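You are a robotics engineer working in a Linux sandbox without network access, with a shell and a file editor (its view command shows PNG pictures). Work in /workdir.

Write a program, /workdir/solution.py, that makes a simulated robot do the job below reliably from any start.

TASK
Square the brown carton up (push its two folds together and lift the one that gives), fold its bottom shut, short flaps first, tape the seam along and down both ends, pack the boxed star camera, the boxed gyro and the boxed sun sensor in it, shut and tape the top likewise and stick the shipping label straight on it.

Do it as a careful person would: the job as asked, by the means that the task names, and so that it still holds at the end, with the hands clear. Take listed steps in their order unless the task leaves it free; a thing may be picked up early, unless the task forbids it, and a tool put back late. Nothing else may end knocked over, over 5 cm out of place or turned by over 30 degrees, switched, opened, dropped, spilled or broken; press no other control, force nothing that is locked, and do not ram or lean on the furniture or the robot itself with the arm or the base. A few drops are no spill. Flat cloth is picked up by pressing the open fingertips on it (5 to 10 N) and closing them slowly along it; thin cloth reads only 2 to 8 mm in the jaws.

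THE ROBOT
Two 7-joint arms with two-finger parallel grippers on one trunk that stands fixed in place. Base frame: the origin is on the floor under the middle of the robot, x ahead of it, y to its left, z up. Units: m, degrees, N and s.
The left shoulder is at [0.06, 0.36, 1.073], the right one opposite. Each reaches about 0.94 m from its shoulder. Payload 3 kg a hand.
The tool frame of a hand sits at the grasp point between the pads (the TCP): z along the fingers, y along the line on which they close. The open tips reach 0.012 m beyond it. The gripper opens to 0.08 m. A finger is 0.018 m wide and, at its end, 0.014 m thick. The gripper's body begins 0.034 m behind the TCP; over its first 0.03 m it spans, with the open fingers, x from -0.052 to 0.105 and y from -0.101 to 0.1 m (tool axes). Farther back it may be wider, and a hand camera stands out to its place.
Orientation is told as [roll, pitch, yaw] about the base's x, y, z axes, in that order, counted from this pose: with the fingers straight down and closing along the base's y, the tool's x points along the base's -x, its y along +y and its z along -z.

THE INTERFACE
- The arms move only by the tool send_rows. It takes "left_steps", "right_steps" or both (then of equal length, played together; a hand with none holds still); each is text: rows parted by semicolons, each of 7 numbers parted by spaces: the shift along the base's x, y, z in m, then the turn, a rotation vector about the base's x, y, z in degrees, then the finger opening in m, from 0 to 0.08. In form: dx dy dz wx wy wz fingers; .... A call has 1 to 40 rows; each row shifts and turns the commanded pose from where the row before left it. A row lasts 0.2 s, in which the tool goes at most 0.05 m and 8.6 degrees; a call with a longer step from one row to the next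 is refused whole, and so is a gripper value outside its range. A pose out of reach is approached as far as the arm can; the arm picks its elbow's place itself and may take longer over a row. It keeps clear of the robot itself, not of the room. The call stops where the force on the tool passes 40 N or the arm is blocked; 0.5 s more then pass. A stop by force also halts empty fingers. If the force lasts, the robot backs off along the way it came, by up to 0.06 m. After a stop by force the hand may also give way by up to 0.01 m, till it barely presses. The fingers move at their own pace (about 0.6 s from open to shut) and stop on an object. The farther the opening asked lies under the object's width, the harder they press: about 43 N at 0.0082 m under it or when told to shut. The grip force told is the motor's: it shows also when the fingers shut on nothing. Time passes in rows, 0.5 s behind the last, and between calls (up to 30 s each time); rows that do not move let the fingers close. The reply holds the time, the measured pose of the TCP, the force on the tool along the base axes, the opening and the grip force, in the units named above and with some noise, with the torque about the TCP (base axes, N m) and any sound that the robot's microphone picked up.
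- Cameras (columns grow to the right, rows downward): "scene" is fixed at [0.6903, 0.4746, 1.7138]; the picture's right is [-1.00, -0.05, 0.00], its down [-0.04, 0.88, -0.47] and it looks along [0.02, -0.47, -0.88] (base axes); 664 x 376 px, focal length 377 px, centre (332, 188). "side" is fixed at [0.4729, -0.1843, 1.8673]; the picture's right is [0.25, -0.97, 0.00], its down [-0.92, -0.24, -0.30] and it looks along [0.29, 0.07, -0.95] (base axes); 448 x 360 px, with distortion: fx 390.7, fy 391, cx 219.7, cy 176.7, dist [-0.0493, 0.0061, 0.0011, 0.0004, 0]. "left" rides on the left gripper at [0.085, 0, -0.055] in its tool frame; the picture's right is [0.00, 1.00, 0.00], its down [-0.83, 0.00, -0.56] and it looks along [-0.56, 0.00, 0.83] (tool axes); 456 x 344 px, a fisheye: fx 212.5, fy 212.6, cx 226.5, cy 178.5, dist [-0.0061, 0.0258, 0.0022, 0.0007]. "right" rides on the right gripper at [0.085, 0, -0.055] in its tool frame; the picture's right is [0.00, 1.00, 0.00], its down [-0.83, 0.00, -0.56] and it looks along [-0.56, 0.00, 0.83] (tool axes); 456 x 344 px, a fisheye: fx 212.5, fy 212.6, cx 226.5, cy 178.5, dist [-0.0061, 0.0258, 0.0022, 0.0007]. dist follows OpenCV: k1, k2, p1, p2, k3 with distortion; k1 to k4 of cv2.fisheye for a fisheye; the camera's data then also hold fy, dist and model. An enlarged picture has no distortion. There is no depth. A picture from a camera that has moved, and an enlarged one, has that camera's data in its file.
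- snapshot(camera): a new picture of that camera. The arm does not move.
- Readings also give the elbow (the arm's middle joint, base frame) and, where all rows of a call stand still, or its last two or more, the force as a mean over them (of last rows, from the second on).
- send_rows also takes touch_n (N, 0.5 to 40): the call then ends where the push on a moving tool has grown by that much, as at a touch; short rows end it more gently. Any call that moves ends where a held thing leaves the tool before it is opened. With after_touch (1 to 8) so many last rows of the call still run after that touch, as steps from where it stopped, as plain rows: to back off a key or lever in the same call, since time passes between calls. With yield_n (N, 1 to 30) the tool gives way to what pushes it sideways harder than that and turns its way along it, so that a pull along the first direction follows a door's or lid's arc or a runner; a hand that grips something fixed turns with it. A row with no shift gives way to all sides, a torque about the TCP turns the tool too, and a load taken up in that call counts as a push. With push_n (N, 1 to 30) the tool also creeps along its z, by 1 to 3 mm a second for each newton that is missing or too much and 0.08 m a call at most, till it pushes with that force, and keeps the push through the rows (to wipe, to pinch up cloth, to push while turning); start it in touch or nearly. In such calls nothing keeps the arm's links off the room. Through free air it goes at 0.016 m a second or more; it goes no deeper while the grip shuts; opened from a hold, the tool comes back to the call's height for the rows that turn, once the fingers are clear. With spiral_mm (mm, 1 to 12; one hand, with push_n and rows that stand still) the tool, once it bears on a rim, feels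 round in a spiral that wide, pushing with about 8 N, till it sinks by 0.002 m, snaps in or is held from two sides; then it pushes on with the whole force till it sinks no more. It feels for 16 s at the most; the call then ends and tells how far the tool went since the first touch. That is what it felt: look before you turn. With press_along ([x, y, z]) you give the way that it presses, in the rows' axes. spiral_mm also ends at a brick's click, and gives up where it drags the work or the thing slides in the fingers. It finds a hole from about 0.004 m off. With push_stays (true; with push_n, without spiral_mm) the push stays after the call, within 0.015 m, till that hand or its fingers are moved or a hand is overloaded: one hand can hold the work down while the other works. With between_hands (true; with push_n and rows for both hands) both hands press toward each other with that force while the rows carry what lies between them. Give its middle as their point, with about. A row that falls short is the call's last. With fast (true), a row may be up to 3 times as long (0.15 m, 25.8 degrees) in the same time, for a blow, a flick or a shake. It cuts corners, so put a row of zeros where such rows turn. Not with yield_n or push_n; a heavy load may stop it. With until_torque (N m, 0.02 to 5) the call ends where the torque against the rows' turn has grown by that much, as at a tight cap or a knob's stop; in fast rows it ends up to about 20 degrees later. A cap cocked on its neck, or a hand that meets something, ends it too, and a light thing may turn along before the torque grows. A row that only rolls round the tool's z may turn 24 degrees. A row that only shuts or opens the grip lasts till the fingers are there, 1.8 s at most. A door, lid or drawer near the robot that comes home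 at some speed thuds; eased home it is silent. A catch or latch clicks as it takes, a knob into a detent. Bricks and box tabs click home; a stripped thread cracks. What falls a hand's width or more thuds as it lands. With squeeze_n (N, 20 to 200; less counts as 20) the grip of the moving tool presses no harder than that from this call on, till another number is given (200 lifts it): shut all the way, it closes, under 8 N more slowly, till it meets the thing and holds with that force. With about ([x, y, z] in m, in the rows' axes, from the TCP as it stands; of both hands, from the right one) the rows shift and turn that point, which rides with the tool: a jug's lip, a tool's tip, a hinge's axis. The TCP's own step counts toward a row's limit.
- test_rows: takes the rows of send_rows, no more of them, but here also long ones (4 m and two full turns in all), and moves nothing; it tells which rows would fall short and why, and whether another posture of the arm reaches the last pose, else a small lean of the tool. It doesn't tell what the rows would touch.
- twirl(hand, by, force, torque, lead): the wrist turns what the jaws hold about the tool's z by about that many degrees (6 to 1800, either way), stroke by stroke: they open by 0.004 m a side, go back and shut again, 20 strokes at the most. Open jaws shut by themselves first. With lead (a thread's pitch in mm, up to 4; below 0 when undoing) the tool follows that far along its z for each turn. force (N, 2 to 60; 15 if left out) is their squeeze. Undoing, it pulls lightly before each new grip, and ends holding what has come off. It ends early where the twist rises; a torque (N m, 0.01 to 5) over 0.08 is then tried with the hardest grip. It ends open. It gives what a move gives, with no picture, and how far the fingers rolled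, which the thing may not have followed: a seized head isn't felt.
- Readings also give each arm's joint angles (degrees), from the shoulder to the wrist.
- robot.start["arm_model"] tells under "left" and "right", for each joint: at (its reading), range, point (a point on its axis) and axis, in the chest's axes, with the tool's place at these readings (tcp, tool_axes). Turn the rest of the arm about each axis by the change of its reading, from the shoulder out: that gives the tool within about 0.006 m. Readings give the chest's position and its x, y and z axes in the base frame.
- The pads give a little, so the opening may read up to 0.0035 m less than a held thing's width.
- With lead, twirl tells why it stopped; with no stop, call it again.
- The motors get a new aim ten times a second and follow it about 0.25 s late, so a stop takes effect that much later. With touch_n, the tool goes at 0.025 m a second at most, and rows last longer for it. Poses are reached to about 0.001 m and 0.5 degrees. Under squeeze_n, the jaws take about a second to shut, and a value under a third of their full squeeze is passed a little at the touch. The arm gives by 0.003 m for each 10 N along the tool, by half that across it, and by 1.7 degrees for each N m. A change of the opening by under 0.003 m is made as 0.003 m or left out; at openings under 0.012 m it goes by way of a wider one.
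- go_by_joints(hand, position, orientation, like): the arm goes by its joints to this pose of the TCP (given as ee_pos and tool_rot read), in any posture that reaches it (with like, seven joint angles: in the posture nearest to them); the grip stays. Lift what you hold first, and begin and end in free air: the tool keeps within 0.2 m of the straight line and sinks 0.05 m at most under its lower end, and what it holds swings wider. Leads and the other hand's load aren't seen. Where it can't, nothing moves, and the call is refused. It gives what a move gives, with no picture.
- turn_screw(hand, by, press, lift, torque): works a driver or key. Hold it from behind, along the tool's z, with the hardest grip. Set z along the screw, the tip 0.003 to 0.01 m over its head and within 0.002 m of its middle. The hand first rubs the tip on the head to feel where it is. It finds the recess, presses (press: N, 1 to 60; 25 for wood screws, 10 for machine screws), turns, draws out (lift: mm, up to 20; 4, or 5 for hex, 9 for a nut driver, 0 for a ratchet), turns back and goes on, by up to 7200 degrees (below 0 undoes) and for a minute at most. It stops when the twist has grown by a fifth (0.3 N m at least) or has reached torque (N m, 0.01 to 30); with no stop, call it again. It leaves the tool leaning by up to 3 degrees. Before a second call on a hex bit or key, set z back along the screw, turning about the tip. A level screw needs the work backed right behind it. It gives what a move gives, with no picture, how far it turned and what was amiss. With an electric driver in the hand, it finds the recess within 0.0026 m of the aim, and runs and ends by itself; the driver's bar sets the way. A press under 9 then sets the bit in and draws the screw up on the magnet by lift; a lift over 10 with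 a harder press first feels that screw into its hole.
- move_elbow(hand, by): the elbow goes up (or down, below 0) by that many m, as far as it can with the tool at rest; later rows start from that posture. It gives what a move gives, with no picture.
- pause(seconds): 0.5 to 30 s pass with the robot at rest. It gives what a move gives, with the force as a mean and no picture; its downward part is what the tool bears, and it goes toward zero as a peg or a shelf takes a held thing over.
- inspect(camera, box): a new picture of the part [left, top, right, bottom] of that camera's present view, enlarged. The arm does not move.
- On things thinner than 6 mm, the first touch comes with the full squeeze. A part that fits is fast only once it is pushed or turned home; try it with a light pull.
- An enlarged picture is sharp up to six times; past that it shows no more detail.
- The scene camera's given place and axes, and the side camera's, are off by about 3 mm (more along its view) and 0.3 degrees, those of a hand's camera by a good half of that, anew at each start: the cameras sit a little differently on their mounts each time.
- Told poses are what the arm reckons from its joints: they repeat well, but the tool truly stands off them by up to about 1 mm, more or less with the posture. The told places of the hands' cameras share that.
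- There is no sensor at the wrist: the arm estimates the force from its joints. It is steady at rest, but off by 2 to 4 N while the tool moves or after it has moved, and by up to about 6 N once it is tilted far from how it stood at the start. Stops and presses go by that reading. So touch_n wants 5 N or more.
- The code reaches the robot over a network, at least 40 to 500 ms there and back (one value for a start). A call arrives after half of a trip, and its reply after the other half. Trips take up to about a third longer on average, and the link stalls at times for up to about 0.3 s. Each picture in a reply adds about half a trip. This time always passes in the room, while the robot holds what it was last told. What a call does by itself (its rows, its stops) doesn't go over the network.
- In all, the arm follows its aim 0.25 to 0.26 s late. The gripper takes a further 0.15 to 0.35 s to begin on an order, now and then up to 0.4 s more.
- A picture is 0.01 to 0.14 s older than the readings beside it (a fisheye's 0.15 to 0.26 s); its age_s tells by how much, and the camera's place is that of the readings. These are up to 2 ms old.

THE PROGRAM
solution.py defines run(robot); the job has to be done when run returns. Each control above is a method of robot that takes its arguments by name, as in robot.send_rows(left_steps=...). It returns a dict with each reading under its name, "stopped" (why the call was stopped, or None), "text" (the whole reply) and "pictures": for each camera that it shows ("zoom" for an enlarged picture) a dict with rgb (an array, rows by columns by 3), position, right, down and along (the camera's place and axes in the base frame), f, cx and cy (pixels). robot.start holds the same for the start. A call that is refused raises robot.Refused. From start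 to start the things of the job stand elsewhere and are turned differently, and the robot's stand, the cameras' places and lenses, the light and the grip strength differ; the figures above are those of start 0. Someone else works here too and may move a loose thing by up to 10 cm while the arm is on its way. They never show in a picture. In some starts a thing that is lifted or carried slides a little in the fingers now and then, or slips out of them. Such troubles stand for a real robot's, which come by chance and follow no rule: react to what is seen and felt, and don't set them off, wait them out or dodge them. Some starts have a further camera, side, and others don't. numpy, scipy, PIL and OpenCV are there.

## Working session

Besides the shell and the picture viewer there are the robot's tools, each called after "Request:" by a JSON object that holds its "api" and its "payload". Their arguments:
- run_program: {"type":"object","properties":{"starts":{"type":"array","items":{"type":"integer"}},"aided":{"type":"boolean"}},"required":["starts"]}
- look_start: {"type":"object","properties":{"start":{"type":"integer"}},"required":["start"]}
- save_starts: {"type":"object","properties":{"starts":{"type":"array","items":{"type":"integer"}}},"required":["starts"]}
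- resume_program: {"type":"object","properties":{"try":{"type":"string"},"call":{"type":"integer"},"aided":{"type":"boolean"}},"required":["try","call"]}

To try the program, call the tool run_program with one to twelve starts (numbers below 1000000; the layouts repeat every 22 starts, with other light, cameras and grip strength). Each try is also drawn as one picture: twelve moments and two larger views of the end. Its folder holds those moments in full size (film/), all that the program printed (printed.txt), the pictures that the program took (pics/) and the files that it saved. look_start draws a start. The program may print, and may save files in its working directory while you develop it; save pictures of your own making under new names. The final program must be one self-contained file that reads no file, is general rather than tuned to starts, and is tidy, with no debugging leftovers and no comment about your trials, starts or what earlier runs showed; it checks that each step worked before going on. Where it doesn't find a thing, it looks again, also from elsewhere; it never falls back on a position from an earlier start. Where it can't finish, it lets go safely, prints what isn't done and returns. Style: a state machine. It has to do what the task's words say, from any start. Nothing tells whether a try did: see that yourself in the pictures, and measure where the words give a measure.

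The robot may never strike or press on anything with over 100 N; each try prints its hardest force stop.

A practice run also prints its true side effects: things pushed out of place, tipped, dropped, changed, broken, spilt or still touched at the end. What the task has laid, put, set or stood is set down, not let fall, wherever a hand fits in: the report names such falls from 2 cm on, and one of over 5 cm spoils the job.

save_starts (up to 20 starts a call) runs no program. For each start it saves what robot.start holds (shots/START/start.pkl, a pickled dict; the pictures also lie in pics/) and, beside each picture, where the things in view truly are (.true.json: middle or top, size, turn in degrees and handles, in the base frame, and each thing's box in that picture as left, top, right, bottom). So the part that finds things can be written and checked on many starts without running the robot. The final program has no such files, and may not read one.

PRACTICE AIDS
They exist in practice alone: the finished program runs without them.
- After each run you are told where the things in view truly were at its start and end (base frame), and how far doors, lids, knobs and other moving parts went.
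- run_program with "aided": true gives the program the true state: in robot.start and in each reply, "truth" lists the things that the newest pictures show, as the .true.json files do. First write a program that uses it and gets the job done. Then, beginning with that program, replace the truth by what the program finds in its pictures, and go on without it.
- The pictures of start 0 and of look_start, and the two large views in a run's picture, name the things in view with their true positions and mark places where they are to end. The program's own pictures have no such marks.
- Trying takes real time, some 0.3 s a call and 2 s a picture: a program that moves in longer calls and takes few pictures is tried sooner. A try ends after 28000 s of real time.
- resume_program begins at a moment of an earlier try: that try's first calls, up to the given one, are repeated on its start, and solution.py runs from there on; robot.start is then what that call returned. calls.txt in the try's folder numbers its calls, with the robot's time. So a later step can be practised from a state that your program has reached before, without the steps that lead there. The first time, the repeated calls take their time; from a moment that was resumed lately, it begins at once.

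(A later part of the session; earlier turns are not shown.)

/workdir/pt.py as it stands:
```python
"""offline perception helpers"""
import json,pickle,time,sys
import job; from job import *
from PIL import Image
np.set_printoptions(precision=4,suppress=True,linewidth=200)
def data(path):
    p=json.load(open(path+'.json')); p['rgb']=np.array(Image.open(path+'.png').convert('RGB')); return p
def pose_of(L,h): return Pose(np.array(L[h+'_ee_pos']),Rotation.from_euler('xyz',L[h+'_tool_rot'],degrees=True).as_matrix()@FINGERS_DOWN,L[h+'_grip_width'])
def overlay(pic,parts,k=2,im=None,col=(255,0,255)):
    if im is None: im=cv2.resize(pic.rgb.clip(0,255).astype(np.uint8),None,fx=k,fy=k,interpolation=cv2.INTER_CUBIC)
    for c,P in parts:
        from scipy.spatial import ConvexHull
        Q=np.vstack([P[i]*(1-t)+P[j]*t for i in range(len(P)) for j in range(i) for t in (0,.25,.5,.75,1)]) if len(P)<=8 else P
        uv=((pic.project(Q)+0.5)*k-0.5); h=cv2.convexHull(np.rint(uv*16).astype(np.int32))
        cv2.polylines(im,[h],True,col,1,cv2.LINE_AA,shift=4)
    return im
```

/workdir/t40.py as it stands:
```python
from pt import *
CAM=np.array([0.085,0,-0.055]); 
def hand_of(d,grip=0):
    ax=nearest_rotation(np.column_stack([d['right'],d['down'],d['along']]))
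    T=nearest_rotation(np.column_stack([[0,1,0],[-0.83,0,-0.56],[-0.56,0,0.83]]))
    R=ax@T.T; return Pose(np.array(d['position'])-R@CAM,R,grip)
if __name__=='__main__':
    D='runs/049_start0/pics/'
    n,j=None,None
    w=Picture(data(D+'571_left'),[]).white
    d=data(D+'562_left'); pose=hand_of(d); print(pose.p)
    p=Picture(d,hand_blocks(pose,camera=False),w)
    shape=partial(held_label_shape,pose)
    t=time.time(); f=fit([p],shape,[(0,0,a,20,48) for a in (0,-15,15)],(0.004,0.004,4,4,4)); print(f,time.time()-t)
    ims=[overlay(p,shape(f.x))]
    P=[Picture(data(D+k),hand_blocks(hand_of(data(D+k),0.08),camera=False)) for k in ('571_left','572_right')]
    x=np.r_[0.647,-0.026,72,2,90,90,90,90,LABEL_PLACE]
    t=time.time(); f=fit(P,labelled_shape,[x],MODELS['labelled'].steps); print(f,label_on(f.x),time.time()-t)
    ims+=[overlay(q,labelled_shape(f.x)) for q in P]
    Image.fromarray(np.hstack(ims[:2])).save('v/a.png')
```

Request:
{"api": "run_program", "payload": {"starts": [110,112,113,114,115,118,119,120,122,123,124,126]}}

```text
start 110: the program ran to its end; ended at 1050 s after 484 calls; force stops 1, the hardest at 40 N; side effects: none; picture: runs/072_start110/film.png
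truly, at the start (base frame, m): brown carton middle [0.746, 0.009, 0.742], turned -93.0 degrees; boxed star camera middle [0.8, -0.554, 0.761], turned -23.0 degrees; brown carton inside top [0.701, 0.011, 0.818], turned -93.0 degrees; boxed gyro middle [0.612, 0.324, 0.76], turned -6.0 degrees; boxed sun sensor middle [0.602, 0.224, 0.756], turned -90.0 degrees; shipping label middle [0.844, 0.329, 0.815], turned -66.0 degrees; brown carton back bottom flap middle [0.65, -0.137, 0.751], turned to 0.0 degrees (shut 90.0, open 0.0); brown carton back wall middle [0.739, -0.141, 0.751], turned to 178.0 degrees (shut 90.0, open 0.0); red tape gun middle [0.76, -0.35, 0.769], turned -7.0 degrees; brown carton left bottom flap middle [0.663, 0.048, 0.748], turned to 0.0 degrees (shut 90.0, open 0.0); label feeder middle [0.868, 0.339, 0.777], turned -66.0 degrees; brown carton front bottom flap middle [0.657, 0.013, 0.742], turned to 0.0 degrees (shut 90.0, open 0.0); brown carton back top flap middle [0.828, -0.145, 0.751], turned to 0.0 degrees (shut 90.0, open 0.0); brown carton left wall middle [0.747, 0.044, 0.748], turned to 2.0 degrees (shut 90.0, open 0.0); brown carton left top flap middle [0.832, 0.04, 0.748], turned to 0.0 degrees (shut 90.0, open 0.0)
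truly, at the end (base frame, m): brown carton middle [0.63, -0.101, 0.792], turned 161.0 degrees; boxed star camera middle [0.658, -0.006, 0.804], turned -108.0 degrees; brown carton inside top [0.655, -0.028, 0.748], turned 161.0 degrees; boxed gyro middle [0.663, 0.008, 0.763], turned 71.0 degrees; boxed sun sensor middle [0.641, -0.056, 0.761], turned 162.0 degrees; shipping label middle [0.632, -0.05, 0.845], turned -110.0 degrees; red tape gun middle [0.762, -0.349, 0.769], turned -7.0 degrees; brown carton front top flap middle [0.642, -0.065, 0.843], turned to 90.3 degrees (shut 90.0, open 0.0)
truly, parts that move: brown carton back bottom flap turns from 90 (shut) to 0 (open) degrees: 0 at the start, 0 to 90.3 on the way, 90 at the end; brown carton back wall turns from 90 (shut) to 0 (open) degrees: 178 at the start, 46.8 to 178 on the way, 92.6 at the end; brown carton left bottom flap turns from 90 (shut) to 0 (open) degrees: 0 at the start, 0 to 157.5 on the way, 89.7 at the end; brown carton front bottom flap turns from 90 (shut) to 0 (open) degrees: 0 at the start, -2.2 to 90.3 on the way, 90 at the end; brown carton back top flap turns from 90 (shut) to 0 (open) degrees: 0 at the start, -64.5 to 90.4 on the way, 90.2 at the end; brown carton left wall turns from 90 (shut) to 0 (open) degrees: 2 at the start, 2 to 133.2 on the way, 87.4 at the end; brown carton left top flap turns from 90 (shut) to 0 (open) degrees: 0 at the start, 0 to 155.7 on the way, 91.2 at the end; brown carton front top flap turns from 90 (shut) to 0 (open) degrees: 0 at the start, -61 to 90.3 on the way, 90.3 at the end
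tape: stopped in row 4 (left hand): the force on the tool passed its limit at 40 N (the readings are from after the stop); the commanded pose is now the measured one
pack: stopped in row 4 (left hand): the held thing left the tool; the commanded pose is now the measured one

start 112: the program ran to its end; ended at 867 s after 413 calls; force stops 1, the hardest at 40 N; side effects: none; picture: runs/072_start112/film.png
truly, at the start (base frame, m): boxed star camera middle [0.775, -0.424, 0.761], turned 36.0 degrees; brown carton inside top [0.643, 0.101, 0.818], turned -78.0 degrees; boxed gyro middle [0.666, 0.379, 0.76], turned -25.0 degrees; boxed sun sensor middle [0.777, 0.29, 0.756], turned 9.0 degrees; shipping label middle [0.899, 0.391, 0.815], turned -64.0 degrees; brown carton back bottom flap middle [0.631, -0.055, 0.751], turned to 0.0 degrees (shut 90.0, open 0.0); brown carton left bottom flap middle [0.596, 0.127, 0.748], turned to 0.0 degrees (shut 90.0, open 0.0); brown carton front bottom flap middle [0.6, 0.092, 0.742], turned to 0.0 degrees (shut 90.0, open 0.0); brown carton left wall middle [0.679, 0.145, 0.748], turned to 2.0 degrees (shut 90.0, open 0.0); brown carton back wall middle [0.718, -0.036, 0.751], turned to 178.0 degrees (shut 90.0, open 0.0)
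truly, at the end (base frame, m): brown carton middle [0.611, -0.071, 0.866], turned -29.0 degrees; boxed star camera middle [0.659, -0.473, 0.761], turned 45.0 degrees; brown carton inside top [0.648, -0.004, 0.911], turned -29.0 degrees; boxed gyro middle [0.666, 0.379, 0.76], turned -25.0 degrees; boxed sun sensor middle [0.777, 0.29, 0.756], turned 9.0 degrees; shipping label middle [0.899, 0.391, 0.815], turned -64.0 degrees; brown carton front bottom flap middle [0.626, -0.045, 0.94], turned to 53.3 degrees (shut 90.0, open 0.0); brown carton left bottom flap middle [0.586, 0.028, 0.913], turned to 90.8 degrees (shut 90.0, open 0.0); brown carton back bottom flap middle [0.676, 0.033, 0.94], turned to 53.3 degrees (shut 90.0, open 0.0); brown carton left wall middle [0.553, 0.048, 0.866], turned to 87.4 degrees (shut 90.0, open 0.0)
truly, parts that move: brown carton back bottom flap turns from 90 (shut) to 0 (open) degrees: 0 at the start, 0 to 90.4 on the way, 53.3 at the end; brown carton left bottom flap turns from 90 (shut) to 0 (open) degrees: 0 at the start, 0 to 155.5 on the way, 90.8 at the end; brown carton front bottom flap turns from 90 (shut) to 0 (open) degrees: 0 at the start, -3.4 to 90.3 on the way, 53.3 at the end; brown carton left wall turns from 90 (shut) to 0 (open) degrees: 2 at the start, 2 to 133.4 on the way, 87.4 at the end; brown carton back wall turns from 90 (shut) to 0 (open) degrees: 178 at the start, 46.6 to 178 on the way, 92.6 at the end; brown carton left top flap turns from 90 (shut) to 0 (open) degrees: 0 at the start, 0 to 0.1 on the way, 0 at the end; brown carton front top flap turns from 90 (shut) to 0 (open) degrees: 0 at the start, 0 to 1.5 on the way, 1.3 at the end; brown carton back top flap turns from 90 (shut) to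 0 (open) degrees: 0 at the start, 0 to 1.4 on the way, 0.9 at the end
square_up: stopped in row 39 (right hand): the force on the tool passed its limit at 40 N (the readings are from after the stop); the commanded pose is now the measured one
tape: the tape gun has slid in the fingers
tape: the tape gun has slid in the fingers
tape: the tape gun has slid in the fingers
tape: the tape gun has slid in the fingers
tape: the tape gun has slid in the fingers
tape: the tape gun has slid in the fingers
tape: the tape gun has slid in the fingers
tape: the tape gun has slid in the fingers
Not done: bottom, gyro, sun sensor, star camera, top, label

start 113: the program ran to its end; ended at 666 s after 345 calls; force stops 0; side effects: none; picture: runs/072_start113/film.png
truly, at the start (base frame, m): brown carton middle [0.697, 0.068, 0.742], turned -74.0 degrees; boxed star camera middle [0.727, -0.418, 0.761], turned -125.0 degrees; brown carton inside top [0.654, 0.056, 0.818], turned -74.0 degrees; boxed gyro middle [0.66, 0.368, 0.76], turned -123.0 degrees; boxed sun sensor middle [0.829, 0.245, 0.756], turned -161.0 degrees; shipping label middle [0.862, 0.44, 0.815], turned -75.0 degrees; brown carton back bottom flap middle [0.653, -0.101, 0.751], turned to 0.0 degrees (shut 90.0, open 0.0); brown carton back wall middle [0.738, -0.076, 0.751], turned to 178.0 degrees (shut 90.0, open 0.0); brown carton left bottom flap middle [0.606, 0.078, 0.748], turned to 0.0 degrees (shut 90.0, open 0.0); brown carton front bottom flap middle [0.612, 0.043, 0.742], turned to 0.0 degrees (shut 90.0, open 0.0); red tape gun middle [0.807, -0.225, 0.769], turned 2.0 degrees; brown carton left wall middle [0.687, 0.102, 0.748], turned to 2.0 degrees (shut 90.0,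 open 0.0); brown carton back top flap middle [0.824, -0.052, 0.751], turned to 0.0 degrees (shut 90.0, open 0.0); brown carton left top flap middle [0.769, 0.125, 0.748], turned to 0.0 degrees (shut 90.0, open 0.0); brown carton front top flap middle [0.783, 0.092, 0.742], turned to 0.0 degrees (shut 90.0, open 0.0)
truly, at the end (base frame, m): brown carton middle [0.628, -0.074, 0.792], turned 162.0 degrees; boxed star camera middle [0.656, 0.016, 0.804], turned -108.0 degrees; brown carton inside top [0.651, 0.0, 0.748], turned 162.0 degrees; boxed gyro middle [0.663, 0.035, 0.763], turned -108.0 degrees; boxed sun sensor middle [0.638, -0.032, 0.761], turned 163.0 degrees; shipping label middle [0.626, -0.023, 0.845], turned -110.0 degrees
truly, parts that move: brown carton back bottom flap turns from 90 (shut) to 0 (open) degrees: 0 at the start, 0 to 90.3 on the way, 90 at the end; brown carton back wall turns from 90 (shut) to 0 (open) degrees: 178 at the start, 46.7 to 178 on the way, 92.6 at the end; brown carton left bottom flap turns from 90 (shut) to 0 (open) degrees: 0 at the start, 0 to 157.8 on the way, 89.7 at the end; brown carton front bottom flap turns from 90 (shut) to 0 (open) degrees: 0 at the start, -1 to 90.4 on the way, 90 at the end; brown carton left wall turns from 90 (shut) to 0 (open) degrees: 2 at the start, 2 to 133.3 on the way, 87.4 at the end; brown carton back top flap turns from 90 (shut) to 0 (open) degrees: 0 at the start, -63.6 to 90.4 on the way, 90.2 at the end; brown carton left top flap turns from 90 (shut) to 0 (open) degrees: 0 at the start, 0 to 154.5 on the way, 90.3 at the end; brown carton front top flap turns from 90 (shut) to 0 (open) degrees: 0 at the start, -63 to 90.3 on the way, 90.3 at the end

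start 114: the program ran to its end; ended at 657 s after 346 calls; force stops 0; side effects: none; picture: runs/072_start114/film.png
truly, at the start (base frame, m): boxed star camera middle [0.615, -0.478, 0.761], turned 3.0 degrees; brown carton inside top [0.645, 0.075, 0.818], turned -82.0 degrees; boxed gyro middle [0.706, 0.288, 0.76], turned 153.0 degrees; boxed sun sensor middle [0.817, 0.308, 0.756], turned -20.0 degrees; shipping label middle [0.689, 0.419, 0.815], turned -85.0 degrees; brown carton back bottom flap middle [0.623, -0.08, 0.751], turned to 0.0 degrees (shut 90.0, open 0.0); red tape gun middle [0.71, -0.309, 0.769], turned 8.0 degrees; brown carton back wall middle [0.711, -0.067, 0.751], turned to 178.0 degrees (shut 90.0, open 0.0); brown carton back top flap middle [0.799, -0.054, 0.751], turned to 0.0 degrees (shut 90.0, open 0.0); brown carton front bottom flap middle [0.601, 0.068, 0.742], turned to 0.0 degrees (shut 90.0, open 0.0); brown carton left bottom flap middle [0.6, 0.103, 0.748], turned to 0.0 degrees (shut 90.0, open 0.0); label feeder middle [0.715, 0.422, 0.777], turned -85.0 degrees; brown carton left wall middle [0.684, 0.116, 0.748], turned to 2.0 degrees (shut 90.0, open 0.0); brown carton front top flap middle [0.777, 0.094, 0.742], turned to 0.0 degrees (shut 90.0, open 0.0); brown carton left top flap middle [0.768, 0.128, 0.748], turned to 0.0 degrees (shut 90.0, open 0.0)
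truly, at the end (base frame, m): brown carton middle [0.629, -0.105, 0.792], turned 162.0 degrees; boxed star camera middle [0.656, -0.009, 0.804], turned 73.0 degrees; brown carton inside top [0.653, -0.032, 0.748], turned 162.0 degrees; boxed gyro middle [0.66, 0.005, 0.763], turned -108.0 degrees; boxed sun sensor middle [0.64, -0.062, 0.761], turned 162.0 degrees; shipping label middle [0.63, -0.054, 0.845], turned -108.0 degrees; label feeder middle [0.715, 0.422, 0.777], turned -85.0 degrees; red tape gun middle [0.71, -0.31, 0.769], turned 8.0 degrees; brown carton front top flap middle [0.641, -0.068, 0.843], turned to 90.3 degrees (shut 90.0, open 0.0)
truly, parts that move: brown carton back bottom flap turns from 90 (shut) to 0 (open) degrees: 0 at the start, 0 to 90.3 on the way, 90 at the end; brown carton back wall turns from 90 (shut) to 0 (open) degrees: 178 at the start, 47 to 178 on the way, 92.6 at the end; brown carton back top flap turns from 90 (shut) to 0 (open) degrees: 0 at the start, -63.5 to 90.4 on the way, 90.2 at the end; brown carton front bottom flap turns from 90 (shut) to 0 (open) degrees: 0 at the start, -1.2 to 90.3 on the way, 90 at the end; brown carton left bottom flap turns from 90 (shut) to 0 (open) degrees: 0 at the start, 0 to 163.9 on the way, 92.2 at the end; brown carton left wall turns from 90 (shut) to 0 (open) degrees: 2 at the start, 2 to 133 on the way, 87.4 at the end; brown carton front top flap turns from 90 (shut) to 0 (open) degrees: 0 at the start, -62.9 to 90.4 on the way, 90.3 at the end; brown carton left top flap turns from 90 (shut) to 0 (open) degrees: 0 at the start, 0 to 156.7 on the way, 91.4 at the end

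start 115: the program ran to its end; ended at 828 s after 404 calls; force stops 1, the hardest at 40 N; side effects: none; picture: runs/072_start115/film.png
truly, at the start (base frame, m): boxed star camera middle [0.713, -0.509, 0.761], turned -102.0 degrees; brown carton inside top [0.676, -0.002, 0.818], turned -106.0 degrees; boxed gyro middle [0.67, 0.225, 0.76], turned 157.0 degrees; boxed sun sensor middle [0.782, 0.215, 0.756], turned -156.0 degrees; shipping label middle [0.711, 0.378, 0.815], turned -78.0 degrees; brown carton right bottom flap middle [0.586, -0.169, 0.744], turned to -0.0 degrees (shut 90.0, open 0.0); label feeder middle [0.736, 0.383, 0.777], turned -78.0 degrees; brown carton back bottom flap middle [0.592, -0.134, 0.751], turned to 0.0 degrees (shut 90.0, open 0.0); brown carton left bottom flap middle [0.647, 0.043, 0.748], turned to 0.0 degrees (shut 90.0, open 0.0); brown carton right wall middle [0.668, -0.192, 0.744], turned to 2.0 degrees (shut 90.0, open 0.0); brown carton back wall middle [0.678, -0.158, 0.751], turned to 178.0 degrees (shut 90.0, open 0.0); brown carton front bottom flap middle [0.633, 0.01, 0.742], turned to 0.0 degrees (shut 90.0, open 0.0); brown carton left wall middle [0.729, 0.02, 0.748], turned to 2.0 degrees (shut 90.0, open 0.0); red tape gun middle [0.719, -0.36, 0.769], turned 6.0 degrees; brown carton back top flap middle [0.763, -0.183, 0.751], turned to 0.0 degrees (shut 90.0, open 0.0); brown carton left top flap middle [0.81, -0.004, 0.748], turned to 0.0 degrees (shut 90.0, open 0.0)
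truly, at the end (base frame, m): brown carton middle [0.631, -0.102, 0.792], turned 162.0 degrees; boxed star camera middle [0.654, -0.011, 0.804], turned -108.0 degrees; brown carton inside top [0.655, -0.029, 0.748], turned 162.0 degrees; boxed gyro middle [0.66, 0.009, 0.763], turned -108.0 degrees; boxed sun sensor middle [0.64, -0.057, 0.761], turned -19.0 degrees; shipping label middle [0.634, -0.05, 0.845], turned -109.0 degrees; label feeder middle [0.736, 0.383, 0.777], turned -78.0 degrees; red tape gun middle [0.719, -0.36, 0.769], turned 5.0 degrees; brown carton front top flap middle [0.643, -0.066, 0.843], turned to 90.3 degrees (shut 90.0, open 0.0)
truly, parts that move: brown carton right bottom flap turns from 90 (shut) to 0 (open) degrees: -0 at the start, -0 to 159 on the way, 89.7 at the end; brown carton back bottom flap turns from 90 (shut) to 0 (open) degrees: 0 at the start, 0 to 90.3 on the way, 90 at the end; brown carton left bottom flap turns from 90 (shut) to 0 (open) degrees: 0 at the start, 0 to 153.7 on the way, 89.7 at the end; brown carton right wall turns from 90 (shut) to 0 (open) degrees: 2 at the start, 2 to 132.9 on the way, 87.4 at the end; brown carton back wall turns from 90 (shut) to 0 (open) degrees: 178 at the start, 47.1 to 178 on the way, 92.6 at the end; brown carton front bottom flap turns from 90 (shut) to 0 (open) degrees: 0 at the start, -0.7 to 90.3 on the way, 90 at the end; brown carton left wall turns from 90 (shut) to 0 (open) degrees: 2 at the start, 2 to 132.9 on the way, 87.4 at the end; brown carton back top flap turns from 90 (shut) to 0 (open) degrees: 0 at the start, -63.4 to 90.4 on the way, 90.2 at the end
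make_room: stopped in row 2 (left hand): the held thing left the tool; the commanded pose is now the measured one
press_label: stopped in row 6 (right hand): the force on the tool passed its limit at 40 N (the readings are from after the stop); the commanded pose is now the measured one

start 118: the program ran to its end; ended at 686 s after 353 calls; force stops 0; side effects: none; picture: runs/072_start118/film.png
truly, at the start (base frame, m): brown carton middle [0.701, 0.09, 0.742], turned -96.0 degrees; boxed star camera middle [0.809, -0.468, 0.761], turned 83.0 degrees; brown carton inside top [0.656, 0.094, 0.818], turned -96.0 degrees; boxed gyro middle [0.648, 0.376, 0.76], turned 156.0 degrees; boxed sun sensor middle [0.815, 0.308, 0.756], turned 49.0 degrees; shipping label middle [0.85, 0.455, 0.815], turned -112.0 degrees; red tape gun middle [0.742, -0.25, 0.769], turned 16.0 degrees; brown carton back bottom flap middle [0.597, -0.05, 0.751], turned to 0.0 degrees (shut 90.0, open 0.0); brown carton back wall middle [0.685, -0.059, 0.751], turned to 178.0 degrees (shut 90.0, open 0.0); brown carton left bottom flap middle [0.62, 0.133, 0.748], turned to 0.0 degrees (shut 90.0, open 0.0); brown carton back top flap middle [0.774, -0.069, 0.751], turned to 0.0 degrees (shut 90.0, open 0.0); brown carton front bottom flap middle [0.612, 0.099, 0.742], turned to 0.0 degrees (shut 90.0, open 0.0); brown carton left wall middle [0.704, 0.125, 0.748], turned to 2.0 degrees (shut 90.0, open 0.0); brown carton left top flap middle [0.789, 0.116, 0.748], turned to 0.0 degrees (shut 90.0, open 0.0); brown carton front top flap middle [0.789, 0.08, 0.742], turned to 0.0 degrees (shut 90.0, open 0.0)
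truly, at the end (base frame, m): brown carton middle [0.623, -0.104, 0.792], turned 162.0 degrees; boxed star camera middle [0.651, -0.011, 0.804], turned 71.0 degrees; brown carton inside top [0.648, -0.031, 0.748], turned 162.0 degrees; boxed gyro middle [0.656, 0.006, 0.763], turned -108.0 degrees; boxed sun sensor middle [0.635, -0.061, 0.761], turned -18.0 degrees; shipping label middle [0.625, -0.055, 0.845], turned -109.0 degrees; red tape gun middle [0.742, -0.249, 0.769], turned 17.0 degrees; brown carton front top flap middle [0.635, -0.068, 0.843], turned to 90.3 degrees (shut 90.0, open 0.0)
truly, parts that move: brown carton back bottom flap turns from 90 (shut) to 0 (open) degrees: 0 at the start, 0 to 90.4 on the way, 90 at the end; brown carton back wall turns from 90 (shut) to 0 (open) degrees: 178 at the start, 46.4 to 178 on the way, 92.6 at the end; brown carton left bottom flap turns from 90 (shut) to 0 (open) degrees: 0 at the start, 0 to 155.1 on the way, 89.7 at the end; brown carton back top flap turns from 90 (shut) to 0 (open) degrees: 0 at the start, -63.5 to 90.4 on the way, 90.2 at the end; brown carton front bottom flap turns from 90 (shut) to 0 (open) degrees: 0 at the start, -2.4 to 90.3 on the way, 90 at the end; brown carton left wall turns from 90 (shut) to 0 (open) degrees: 2 at the start, 2 to 133.6 on the way, 87.4 at the end; brown carton left top flap turns from 90 (shut) to 0 (open) degrees: 0 at the start, 0 to 154.8 on the way, 90.5 at the end; brown carton front top flap turns from 90 (shut) to 0 (open) degrees: 0 at the start, -62.5 to 90.3 on the way, 90.3 at the end

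start 119: the program ran to its end; ended at 711 s after 371 calls; force stops 0; side effects: none; picture: runs/072_start119/film.png
truly, at the start (base frame, m): brown carton middle [0.721, 0.109, 0.742], turned -91.0 degrees; boxed star camera middle [0.763, -0.388, 0.761], turned 18.0 degrees; brown carton inside top [0.676, 0.11, 0.818], turned -91.0 degrees; boxed gyro middle [0.68, 0.309, 0.76], turned 67.0 degrees; boxed sun sensor middle [0.891, 0.26, 0.756], turned -160.0 degrees; shipping label middle [0.816, 0.442, 0.815], turned -85.0 degrees; red tape gun middle [0.701, -0.213, 0.769], turned 0.0 degrees; brown carton right bottom flap middle [0.631, -0.073, 0.744], turned to -0.0 degrees (shut 90.0, open 0.0); brown carton back bottom flap middle [0.628, -0.038, 0.751], turned to 0.0 degrees (shut 90.0, open 0.0); brown carton back wall middle [0.717, -0.04, 0.751], turned to 178.0 degrees (shut 90.0, open 0.0); brown carton left bottom flap middle [0.637, 0.147, 0.748], turned to 0.0 degrees (shut 90.0, open 0.0); brown carton front bottom flap middle [0.632, 0.112, 0.742], turned to 0.0 degrees (shut 90.0, open 0.0); brown carton back top flap middle [0.806, -0.043, 0.751], turned to 0.0 degrees (shut 90.0, open 0.0); brown carton left wall middle [0.722, 0.144, 0.748], turned to 2.0 degrees (shut 90.0, open 0.0)
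truly, at the end (base frame, m): brown carton middle [0.628, -0.063, 0.792], turned 162.0 degrees; boxed star camera middle [0.653, 0.033, 0.804], turned 72.0 degrees; brown carton inside top [0.652, 0.01, 0.748], turned 162.0 degrees; boxed gyro middle [0.659, 0.047, 0.763], turned -108.0 degrees; boxed sun sensor middle [0.641, -0.016, 0.761], turned 162.0 degrees; shipping label middle [0.63, -0.011, 0.845], turned -108.0 degrees; red tape gun middle [0.701, -0.211, 0.769], turned 0.0 degrees; label feeder middle [0.842, 0.444, 0.777], turned -85.0 degrees
truly, parts that move: brown carton right bottom flap turns from 90 (shut) to 0 (open) degrees: -0 at the start, -0 to 156.7 on the way, 89.8 at the end; brown carton back bottom flap turns from 90 (shut) to 0 (open) degrees: 0 at the start, 0 to 90.4 on the way, 90 at the end; brown carton back wall turns from 90 (shut) to 0 (open) degrees: 178 at the start, 46.2 to 178 on the way, 92.6 at the end; brown carton left bottom flap turns from 90 (shut) to 0 (open) degrees: 0 at the start, 0 to 156.4 on the way, 89.7 at the end; brown carton front bottom flap turns from 90 (shut) to 0 (open) degrees: 0 at the start, -1.7 to 90.3 on the way, 90 at the end; brown carton back top flap turns from 90 (shut) to 0 (open) degrees: 0 at the start, -63.6 to 90.4 on the way, 90.2 at the end; brown carton left wall turns from 90 (shut) to 0 (open) degrees: 2 at the start, 2 to 133.8 on the way, 87.4 at the end; brown carton left top flap turns from 90 (shut) to 0 (open) degrees: 0 at the start, 0 to 155.8 on the way, 90.9 at the end

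start 120: the program ran to its end; ended at 1390 s after 658 calls; force stops 0; side effects: none; picture: runs/072_start120/film.png
truly, at the start (base frame, m): brown carton middle [0.737, 0.115, 0.742], turned -90.0 degrees; boxed star camera middle [0.798, -0.413, 0.761], turned 58.0 degrees; brown carton inside top [0.692, 0.115, 0.818], turned -90.0 degrees; boxed gyro middle [0.618, 0.314, 0.76], turned 36.0 degrees; boxed sun sensor middle [0.726, 0.311, 0.756], turned -169.0 degrees; shipping label middle [0.92, 0.433, 0.815], turned -112.0 degrees; brown carton right bottom flap middle [0.652, -0.07, 0.744], turned to -0.0 degrees (shut 90.0, open 0.0); brown carton back bottom flap middle [0.648, -0.035, 0.751], turned to 0.0 degrees (shut 90.0, open 0.0); red tape gun middle [0.777, -0.212, 0.769], turned 5.0 degrees; brown carton back wall middle [0.737, -0.035, 0.751], turned to 178.0 degrees (shut 90.0, open 0.0); brown carton left bottom flap middle [0.652, 0.15, 0.748], turned to 0.0 degrees (shut 90.0, open 0.0); brown carton back top flap middle [0.826, -0.035, 0.751], turned to 0.0 degrees (shut 90.0, open 0.0); brown carton front bottom flap middle [0.648, 0.115, 0.742], turned to 0.0 degrees (shut 90.0, open 0.0); brown carton left wall middle [0.737, 0.15, 0.748], turned to 2.0 degrees (shut 90.0, open 0.0)
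truly, at the end (base frame, m): brown carton middle [0.667, -0.065, 0.792], turned 169.0 degrees; boxed star camera middle [0.683, 0.032, 0.804], turned 80.0 degrees; brown carton inside top [0.681, 0.01, 0.748], turned 169.0 degrees; boxed gyro middle [0.686, 0.047, 0.763], turned 80.0 degrees; boxed sun sensor middle [0.673, -0.018, 0.761], turned -11.0 degrees; shipping label middle [0.92, 0.433, 0.815], turned -112.0 degrees
truly, parts that move: brown carton right bottom flap turns from 90 (shut) to 0 (open) degrees: -0 at the start, -0 to 158 on the way, 89.8 at the end; brown carton back bottom flap turns from 90 (shut) to 0 (open) degrees: 0 at the start, 0 to 90.4 on the way, 90 at the end; brown carton back wall turns from 90 (shut) to 0 (open) degrees: 178 at the start, 46.3 to 178 on the way, 92.6 at the end; brown carton left bottom flap turns from 90 (shut) to 0 (open) degrees: 0 at the start, 0 to 155.2 on the way, 89.7 at the end; brown carton back top flap turns from 90 (shut) to 0 (open) degrees: 0 at the start, -62.7 to 90.4 on the way, 90.3 at the end; brown carton front bottom flap turns from 90 (shut) to 0 (open) degrees: 0 at the start, -0.2 to 90.3 on the way, 90 at the end; brown carton left wall turns from 90 (shut) to 0 (open) degrees: 2 at the start, 2 to 133.7 on the way, 87.4 at the end; brown carton left top flap turns from 90 (shut) to 0 (open) degrees: 0 at the start, 0 to 156.7 on the way, 91.4 at the end
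tape: a pose is out of reach
recover: a pose is out of reach
Not done: top, label

start 122: the program ran to its end; ended at 968 s after 415 calls; force stops 0; side effects: none; picture: runs/072_start122/film.png
truly, at the start (base frame, m): boxed star camera middle [0.769, -0.459, 0.761], turned -98.0 degrees; brown carton inside top [0.66, 0.093, 0.818], turned -99.0 degrees; boxed gyro middle [0.706, 0.288, 0.76], turned -85.0 degrees; boxed sun sensor middle [0.875, 0.275, 0.756], turned -145.0 degrees; shipping label middle [0.873, 0.45, 0.815], turned -68.0 degrees; brown carton left bottom flap middle [0.626, 0.134, 0.748], turned to 0.0 degrees (shut 90.0, open 0.0); brown carton back wall middle [0.679, -0.062, 0.751], turned to 178.0 degrees (shut 90.0, open 0.0); brown carton back bottom flap middle [0.591, -0.048, 0.751], turned to 0.0 degrees (shut 90.0, open 0.0); brown carton back top flap middle [0.767, -0.077, 0.751], turned to 0.0 degrees (shut 90.0, open 0.0); red tape gun middle [0.73, -0.256, 0.769], turned 5.0 degrees; brown carton front bottom flap middle [0.616, 0.1, 0.742], turned to 0.0 degrees (shut 90.0, open 0.0); brown carton left wall middle [0.709, 0.12, 0.748], turned to 2.0 degrees (shut 90.0, open 0.0); brown carton left top flap middle [0.793, 0.106, 0.748], turned to 0.0 degrees (shut 90.0, open 0.0); label feeder middle [0.897, 0.46, 0.777], turned -68.0 degrees; brown carton front top flap middle [0.791, 0.071, 0.742], turned to 0.0 degrees (shut 90.0, open 0.0)
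truly, at the end (base frame, m): brown carton middle [0.627, -0.101, 0.792], turned 159.0 degrees; boxed star camera middle [0.655, -0.011, 0.804], turned 69.0 degrees; brown carton inside top [0.654, -0.029, 0.748], turned 159.0 degrees; boxed gyro middle [0.662, 0.008, 0.763], turned 70.0 degrees; boxed sun sensor middle [0.638, -0.058, 0.761], turned 160.0 degrees; shipping label middle [0.63, -0.047, 0.845], turned -113.0 degrees; red tape gun middle [0.729, -0.253, 0.769], turned 5.0 degrees; brown carton front top flap middle [0.641, -0.065, 0.843], turned to 90.3 degrees (shut 90.0, open 0.0)
truly, parts that move: brown carton left bottom flap turns from 90 (shut) to 0 (open) degrees: 0 at the start, 0 to 158.8 on the way, 89.9 at the end; brown carton back wall turns from 90 (shut) to 0 (open) degrees: 178 at the start, 46.1 to 178 on the way, 92.5 at the end; brown carton back bottom flap turns from 90 (shut) to 0 (open) degrees: 0 at the start, 0 to 90.3 on the way, 90 at the end; brown carton back top flap turns from 90 (shut) to 0 (open) degrees: 0 at the start, -64 to 90.4 on the way, 90.2 at the end; brown carton front bottom flap turns from 90 (shut) to 0 (open) degrees: 0 at the start, -2.3 to 90.3 on the way, 90 at the end; brown carton left wall turns from 90 (shut) to 0 (open) degrees: 2 at the start, 2 to 133.9 on the way, 87.5 at the end; brown carton left top flap turns from 90 (shut) to 0 (open) degrees: 0 at the start, 0 to 156.8 on the way, 91.9 at the end; brown carton front top flap turns from 90 (shut) to 0 (open) degrees: 0 at the start, -63.7 to 90.4 on the way, 90.3 at the end
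make_room: the fingers have met something on their way to the gyro
tape: the tape gun has slid in the fingers

start 123: the program ran to its end; ended at 784 s after 350 calls; force stops 0; side effects: none; picture: runs/072_start123/film.png
truly, at the start (base frame, m): brown carton middle [0.669, 0.133, 0.742], turned -80.0 degrees; boxed star camera middle [0.643, -0.473, 0.761], turned -28.0 degrees; brown carton inside top [0.625, 0.126, 0.818], turned -80.0 degrees; boxed gyro middle [0.867, 0.264, 0.76], turned -47.0 degrees; boxed sun sensor middle [0.618, 0.309, 0.756], turned -154.0 degrees; shipping label middle [0.832, 0.411, 0.815], turned -107.0 degrees; brown carton left bottom flap middle [0.58, 0.154, 0.748], turned to 0.0 degrees (shut 90.0, open 0.0); brown carton left wall middle [0.664, 0.168, 0.748], turned to 2.0 degrees (shut 90.0, open 0.0); brown carton front bottom flap middle [0.582, 0.118, 0.742], turned to 0.0 degrees (shut 90.0, open 0.0); brown carton back bottom flap middle [0.607, -0.03, 0.751], turned to 0.0 degrees (shut 90.0, open 0.0); brown carton left top flap middle [0.747, 0.182, 0.748], turned to 0.0 degrees (shut 90.0, open 0.0); brown carton back wall middle [0.694, -0.015, 0.751], turned to 178.0 degrees (shut 90.0, open 0.0); brown carton front top flap middle [0.757, 0.148, 0.742], turned to 0.0 degrees (shut 90.0, open 0.0); label feeder middle [0.857, 0.403, 0.777], turned -107.0 degrees; brown carton back top flap middle [0.782, 0.0, 0.751], turned to 0.0 degrees (shut 90.0, open 0.0)
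truly, at the end (base frame, m): brown carton middle [0.63, -0.103, 0.792], turned 163.0 degrees; boxed star camera middle [0.656, -0.006, 0.804], turned 74.0 degrees; brown carton inside top [0.653, -0.03, 0.748], turned 163.0 degrees; boxed gyro middle [0.661, 0.007, 0.763], turned 73.0 degrees; boxed sun sensor middle [0.64, -0.06, 0.761], turned -17.0 degrees; shipping label middle [0.633, -0.056, 0.845], turned -108.0 degrees; red tape gun middle [0.778, -0.276, 0.769], turned 12.0 degrees; brown carton front top flap middle [0.642, -0.067, 0.843], turned to 90.3 degrees (shut 90.0, open 0.0); label feeder middle [0.857, 0.403, 0.777], turned -107.0 degrees
truly, parts that move: brown carton left bottom flap turns from 90 (shut) to 0 (open) degrees: 0 at the start, 0 to 151.7 on the way, 89.7 at the end; brown carton left wall turns from 90 (shut) to 0 (open) degrees: 2 at the start, 2 to 134.1 on the way, 87.4 at the end; brown carton front bottom flap turns from 90 (shut) to 0 (open) degrees: 0 at the start, -2.7 to 90.3 on the way, 90 at the end; brown carton back bottom flap turns from 90 (shut) to 0 (open) degrees: 0 at the start, 0 to 90.3 on the way, 90 at the end; brown carton left top flap turns from 90 (shut) to 0 (open) degrees: 0 at the start, 0 to 157.5 on the way, 92.3 at the end; brown carton back wall turns from 90 (shut) to 0 (open) degrees: 178 at the start, 45.9 to 178 on the way, 92.6 at the end; brown carton front top flap turns from 90 (shut) to 0 (open) degrees: 0 at the start, -63.1 to 90.4 on the way, 90.3 at the end; brown carton back top flap turns from 90 (shut) to 0 (open) degrees: 0 at the start, -62.1 to 90.3 on the way, 90.2 at the end

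start 124: the program ran to its end; ended at 790 s after 395 calls; force stops 0; side effects: none; picture: runs/072_start124/film.png
truly, at the start (base frame, m): brown carton middle [0.692, -0.012, 0.742], turned -107.0 degrees; boxed star camera middle [0.767, -0.54, 0.761], turned 68.0 degrees; brown carton inside top [0.65, 0.001, 0.818], turned -107.0 degrees; boxed gyro middle [0.658, 0.208, 0.76], turned -180.0 degrees; boxed sun sensor middle [0.859, -0.151, 0.756], turned 174.0 degrees; shipping label middle [0.755, 0.287, 0.815], turned -82.0 degrees; brown carton back bottom flap middle [0.563, -0.13, 0.751], turned to 0.0 degrees (shut 90.0, open 0.0); brown carton back wall middle [0.648, -0.156, 0.751], turned to 178.0 degrees (shut 90.0, open 0.0); brown carton back top flap middle [0.733, -0.182, 0.751], turned to 0.0 degrees (shut 90.0, open 0.0); brown carton front bottom flap middle [0.608, 0.014, 0.742], turned to 0.0 degrees (shut 90.0, open 0.0); brown carton left bottom flap middle [0.622, 0.046, 0.748], turned to 0.0 degrees (shut 90.0, open 0.0); brown carton left wall middle [0.703, 0.021, 0.748], turned to 2.0 degrees (shut 90.0, open 0.0); red tape gun middle [0.755, -0.345, 0.769], turned -10.0 degrees; label feeder middle [0.781, 0.291, 0.777], turned -82.0 degrees; brown carton front top flap middle [0.777, -0.039, 0.742], turned to 0.0 degrees (shut 90.0, open 0.0); brown carton left top flap middle [0.784, -0.004, 0.748], turned to 0.0 degrees (shut 90.0, open 0.0)
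truly, at the end (base frame, m): brown carton middle [0.629, -0.103, 0.792], turned 162.0 degrees; boxed star camera middle [0.653, -0.009, 0.804], turned 72.0 degrees; brown carton inside top [0.653, -0.03, 0.748], turned 162.0 degrees; boxed gyro middle [0.659, 0.008, 0.763], turned -108.0 degrees; boxed sun sensor middle [0.638, -0.06, 0.761], turned -17.0 degrees; shipping label middle [0.63, -0.049, 0.845], turned -107.0 degrees; red tape gun middle [0.756, -0.341, 0.769], turned -9.0 degrees; label feeder middle [0.78, 0.29, 0.777], turned -82.0 degrees; brown carton front top flap middle [0.641, -0.067, 0.843], turned to 90.3 degrees (shut 90.0, open 0.0)
truly, parts that move: brown carton back bottom flap turns from 90 (shut) to 0 (open) degrees: 0 at the start, 0 to 90.3 on the way, 90 at the end; brown carton back wall turns from 90 (shut) to 0 (open) degrees: 178 at the start, 46.7 to 178 on the way, 92.6 at the end; brown carton back top flap turns from 90 (shut) to 0 (open) degrees: 0 at the start, -63.5 to 90.4 on the way, 90.2 at the end; brown carton front bottom flap turns from 90 (shut) to 0 (open) degrees: 0 at the start, -1.4 to 90.4 on the way, 90 at the end; brown carton left bottom flap turns from 90 (shut) to 0 (open) degrees: 0 at the start, 0 to 160.9 on the way, 90.7 at the end; brown carton left wall turns from 90 (shut) to 0 (open) degrees: 2 at the start, 2 to 133.3 on the way, 87.4 at the end; brown carton front top flap turns from 90 (shut) to 0 (open) degrees: 0 at the start, -63.7 to 90.4 on the way, 90.3 at the end; brown carton left top flap turns from 90 (shut) to 0 (open) degrees: 0 at the start, 0 to 155.5 on the way, 90.9 at the end
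make_room: the fingers have met something on their way to the sun sensor

start 126: the program ran to its end; ended at 700 s after 364 calls; force stops 0; side effects: none; picture: runs/072_start126/film.png
truly, at the start (base frame, m): brown carton middle [0.724, 0.106, 0.742], turned -98.0 degrees; boxed star camera middle [0.805, -0.44, 0.761], turned -133.0 degrees; brown carton inside top [0.68, 0.112, 0.818], turned -98.0 degrees; boxed gyro middle [0.72, 0.297, 0.76], turned 59.0 degrees; boxed sun sensor middle [0.602, 0.352, 0.756], turned -92.0 degrees; shipping label middle [0.846, 0.437, 0.815], turned -87.0 degrees; red tape gun middle [0.754, -0.241, 0.769], turned 10.0 degrees; brown carton back wall middle [0.703, -0.043, 0.751], turned to 178.0 degrees (shut 90.0, open 0.0); brown carton right bottom flap middle [0.614, -0.066, 0.744], turned to -0.0 degrees (shut 90.0, open 0.0); brown carton back bottom flap middle [0.615, -0.03, 0.751], turned to 0.0 degrees (shut 90.0, open 0.0); brown carton back top flap middle [0.791, -0.055, 0.751], turned to 0.0 degrees (shut 90.0, open 0.0); brown carton left bottom flap middle [0.645, 0.152, 0.748], turned to 0.0 degrees (shut 90.0, open 0.0); brown carton front bottom flap middle [0.636, 0.118, 0.742], turned to 0.0 degrees (shut 90.0, open 0.0); brown carton left wall middle [0.729, 0.14, 0.748], turned to 2.0 degrees (shut 90.0, open 0.0); brown carton front top flap middle [0.812, 0.093, 0.742], turned to 0.0 degrees (shut 90.0, open 0.0); brown carton left top flap middle [0.813, 0.129, 0.748], turned to 0.0 degrees (shut 90.0, open 0.0)
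truly, at the end (base frame, m): brown carton middle [0.632, -0.082, 0.792], turned 162.0 degrees; boxed star camera middle [0.654, 0.008, 0.804], turned -107.0 degrees; brown carton inside top [0.655, -0.009, 0.748], turned 162.0 degrees; boxed gyro middle [0.662, 0.028, 0.763], turned 73.0 degrees; boxed sun sensor middle [0.642, -0.036, 0.761], turned -16.0 degrees; shipping label middle [0.636, -0.03, 0.845], turned -108.0 degrees; red tape gun middle [0.754, -0.24, 0.769], turned 10.0 degrees
truly, parts that move: brown carton back wall turns from 90 (shut) to 0 (open) degrees: 178 at the start, 46.2 to 178 on the way, 92.6 at the end; brown carton right bottom flap turns from 90 (shut) to 0 (open) degrees: -0 at the start, -0 to 155.2 on the way, 89.8 at the end; brown carton back bottom flap turns from 90 (shut) to 0 (open) degrees: 0 at the start, 0 to 90.3 on the way, 90 at the end; brown carton back top flap turns from 90 (shut) to 0 (open) degrees: 0 at the start, -61.7 to 90.3 on the way, 90.2 at the end; brown carton left bottom flap turns from 90 (shut) to 0 (open) degrees: 0 at the start, 0 to 155.8 on the way, 89.7 at the end; brown carton front bottom flap turns from 90 (shut) to 0 (open) degrees: 0 at the start, -1.9 to 90.3 on the way, 90 at the end; brown carton left wall turns from 90 (shut) to 0 (open) degrees: 2 at the start, 2 to 133.8 on the way, 87.4 at the end; brown carton front top flap turns from 90 (shut) to 0 (open) degrees: 0 at the start, -61.9 to 90.3 on the way, 90 at the end
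```

```bash
cd /workdir; ls runs/072_start112 runs/072_start112/pics | head -20; head -c 1200 runs/072_start112/calls.txt; cat lp.py
```

```text
runs/072_start112:
calls.txt
film
film.png
pics
printed.txt
solution.py

runs/072_start112/pics:
000_left.json
000_left.png
000_right.json
000_right.png
000_scene.json
000_scene.png
000_side.json
000_side.png
002_left.json
002_left.png
003_right.json
1 2.6 s send_rows
2 2.9 s snapshot
3 3.3 s snapshot
4 8.0 s send_rows
5 10.7 s send_rows
6 11.0 s snapshot
7 12.2 s send_rows
8 14.8 s send_rows
9 16.7 s send_rows
10 17.0 s snapshot
11 18.4 s send_rows
12 20.5 s send_rows
13 21.4 s send_rows
14 24.3 s send_rows
15 26.2 s send_rows
16 27.7 s send_rows
17 30.2 s send_rows
18 30.5 s snapshot
19 30.9 s snapshot
20 32.5 s send_rows
21 35.1 s send_rows
22 37.3 s send_rows
23 37.6 s snapshot
24 39.0 s send_rows
25 41.0 s send_rows
26 41.3 s snapshot
27 43.0 s send_rows
28 45.8 s send_rows
29 47.8 s send_rows
30 49.3 s send_rows
31 53.3 s send_rows
32 53.6 s snapshot
33 54.1 s snapshot
34 56.0 s send_rows
35 57.8 s send_rows
36 62.0 s send_rows
37 63.8 s send_rows
38 72.2 s send_rows
39 74.0 s pause
40 76.6 s send_rows
41 78.5 s send_rows
42 80.3 s send_rows
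43 82.5 s send_rows
44 86.1 s send_rows
45 86.5 s snapshot
46 86.9 s snapshot
47 91.0 s send_rows
48 91.2 s snapshot
49 91.6 s snapshot
50 94.4 s send_rows
51 94.7 s snapshot
52 95.1 s snapshot
53 97.2 s send_rows
54 99.0 s send_rows
55 102.2 s send_rows
56 104.0 s send_rows
57 112.6 s send_rows
58 116.8 s send_rows
59 117.8 s send_rows
60 120.7 s send_rows
61 123.3 s go_by_joints
62 from t40 import *
import re,glob
def snaps(run):
    """call number -> picture path (no extension)"""
    log=open(f'runs/{run}/log.txt').read().split('\n')
    s=[int(re.findall(r'\[(\d+) ',l)[0]) for l in log if ' snap ' in l and l.lstrip().startswith('[')]
    pics=[f[:-4] for f in sorted(glob.glob(f'runs/{run}/pics/*.png'),key=lambda f:int(f.split('/')[-1].split('_')[0])) if '/000_' not in f]
    return dict(zip(s,pics[-len(s):]))
def pic(run,n,grip=0.08):
    S=snaps(run); hand=S[n].split('_')[-1]
    first=[f for f in S.values() if f.endswith(hand)][0]
    w=Picture(data(first),[]).white
    d=data(S[n]); return Picture(d,hand_blocks(hand_of(d,grip),camera=False),w)
def mp(p,*names,k=1):
    return cv2.resize((np.dstack([p.maps[n] for n in names]+[p.maps['red']*0]*(3-len(names)))*255).clip(0,255).astype(np.uint8),None,fx=k,fy=k)
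```

View /workdir/runs/072_start120/film.png

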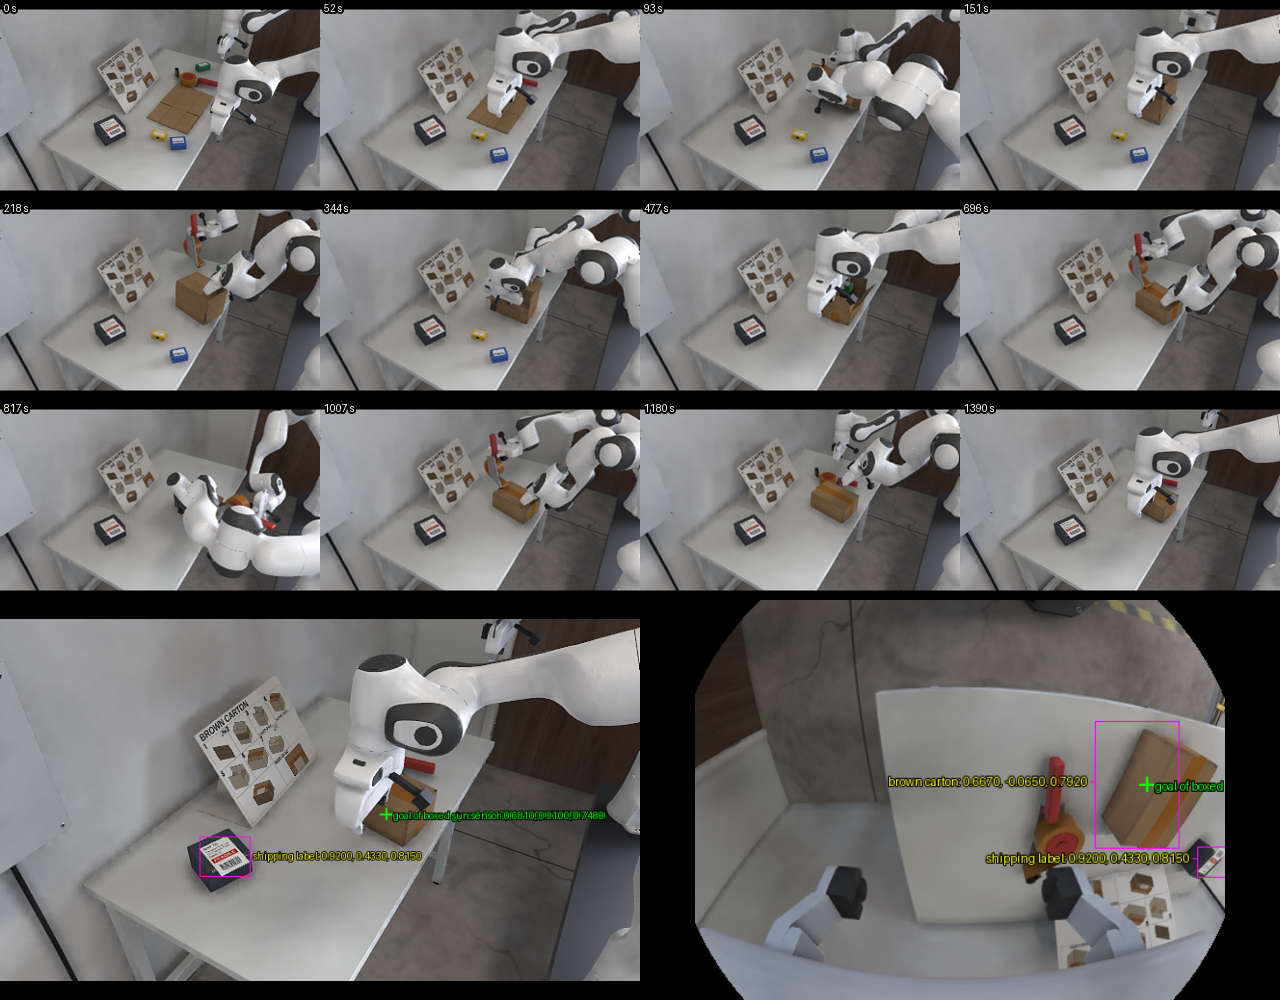

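```bash
cd /workdir && cat t40.py | head -30; python3 - <<'E'
import re,glob
def snaplist(run):
    calls=[l.split() for l in open(f'runs/{run}/calls.txt')]
    s=[(int(c[0]),float(c[1])) for c in calls if c[3]=='snapshot']
    pics=[f[:-4] for f in sorted(glob.glob(f'runs/{run}/pics/*.png'),key=lambda f:int(f.split('/')[-1].split('_')[0])) if '/000_' not in f]
    return s,pics
s,p=snaplist('072_start120'); print(len(s),len(p))
print(' '.join(f"{n}:{t:.0f}{f.split('_')[-1][0]}" for (n,t),f in zip(s,p) if 200<t<900))
print(p[:6],s[:6])
E
```

```text
from pt import *
CAM=np.array([0.085,0,-0.055]); 
def hand_of(d,grip=0):
    ax=nearest_rotation(np.column_stack([d['right'],d['down'],d['along']]))
    T=nearest_rotation(np.column_stack([[0,1,0],[-0.83,0,-0.56],[-0.56,0,0.83]]))
    R=ax@T.T; return Pose(np.array(d['position'])-R@CAM,R,grip)
if __name__=='__main__':
    D='runs/049_start0/pics/'
    n,j=None,None
    w=Picture(data(D+'571_left'),[]).white
    d=data(D+'562_left'); pose=hand_of(d); print(pose.p)
    p=Picture(d,hand_blocks(pose,camera=False),w)
    shape=partial(held_label_shape,pose)
    t=time.time(); f=fit([p],shape,[(0,0,a,20,48) for a in (0,-15,15)],(0.004,0.004,4,4,4)); print(f,time.time()-t)
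    ims=[overlay(p,shape(f.x))]
    P=[Picture(data(D+k),hand_blocks(hand_of(data(D+k),0.08),camera=False)) for k in ('571_left','572_right')]
    x=np.r_[0.647,-0.026,72,2,90,90,90,90,LABEL_PLACE]
    t=time.time(); f=fit(P,labelled_shape,[x],MODELS['labelled'].steps); print(f,label_on(f.x),time.time()-t)
    ims+=[overlay(q,labelled_shape(f.x)) for q in P]
    Image.fromarray(np.hstack(ims[:2])).save('v/a.png')
133 133
101:204r 105:211r 108:218r 131:271r 138:285l 139:286r 142:292l 143:292r 152:312l 153:312r 162:332l 163:332r 170:349l 171:350r 180:371l 181:372r 184:379l 188:386l 196:402l 203:420r 205:424l 206:424r 209:431l 213:437l 221:453l 223:457l 224:457r 227:464r 231:470r 239:485r 241:488l 242:489r 249:509l 250:509r 259:532l 260:532r 267:552l 268:552r 270:557r 275:568r 279:574r 282:582r 302:631r 311:650l 312:650r 315:656l 316:656r 318:660r 323:670r 327:677r 330:685r 350:733r 359:752l 360:752r 363:758l 364:758r 366:762r 371:773r 375:779r 378:787r 398:836r 407:855l 408:855r 411:861l 412:861r 414:864r 419:876r 423:882r 426:891r
['runs/072_start120/pics/002_left', 'runs/072_start120/pics/003_right', 'runs/072_start120/pics/007_left', 'runs/072_start120/pics/012_left', 'runs/072_start120/pics/024_right', 'runs/072_start120/pics/029_right'] [(2, 2.6), (3, 2.9), (6, 10.4), (10, 16.6), (19, 32.9), (23, 39.0)]
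```

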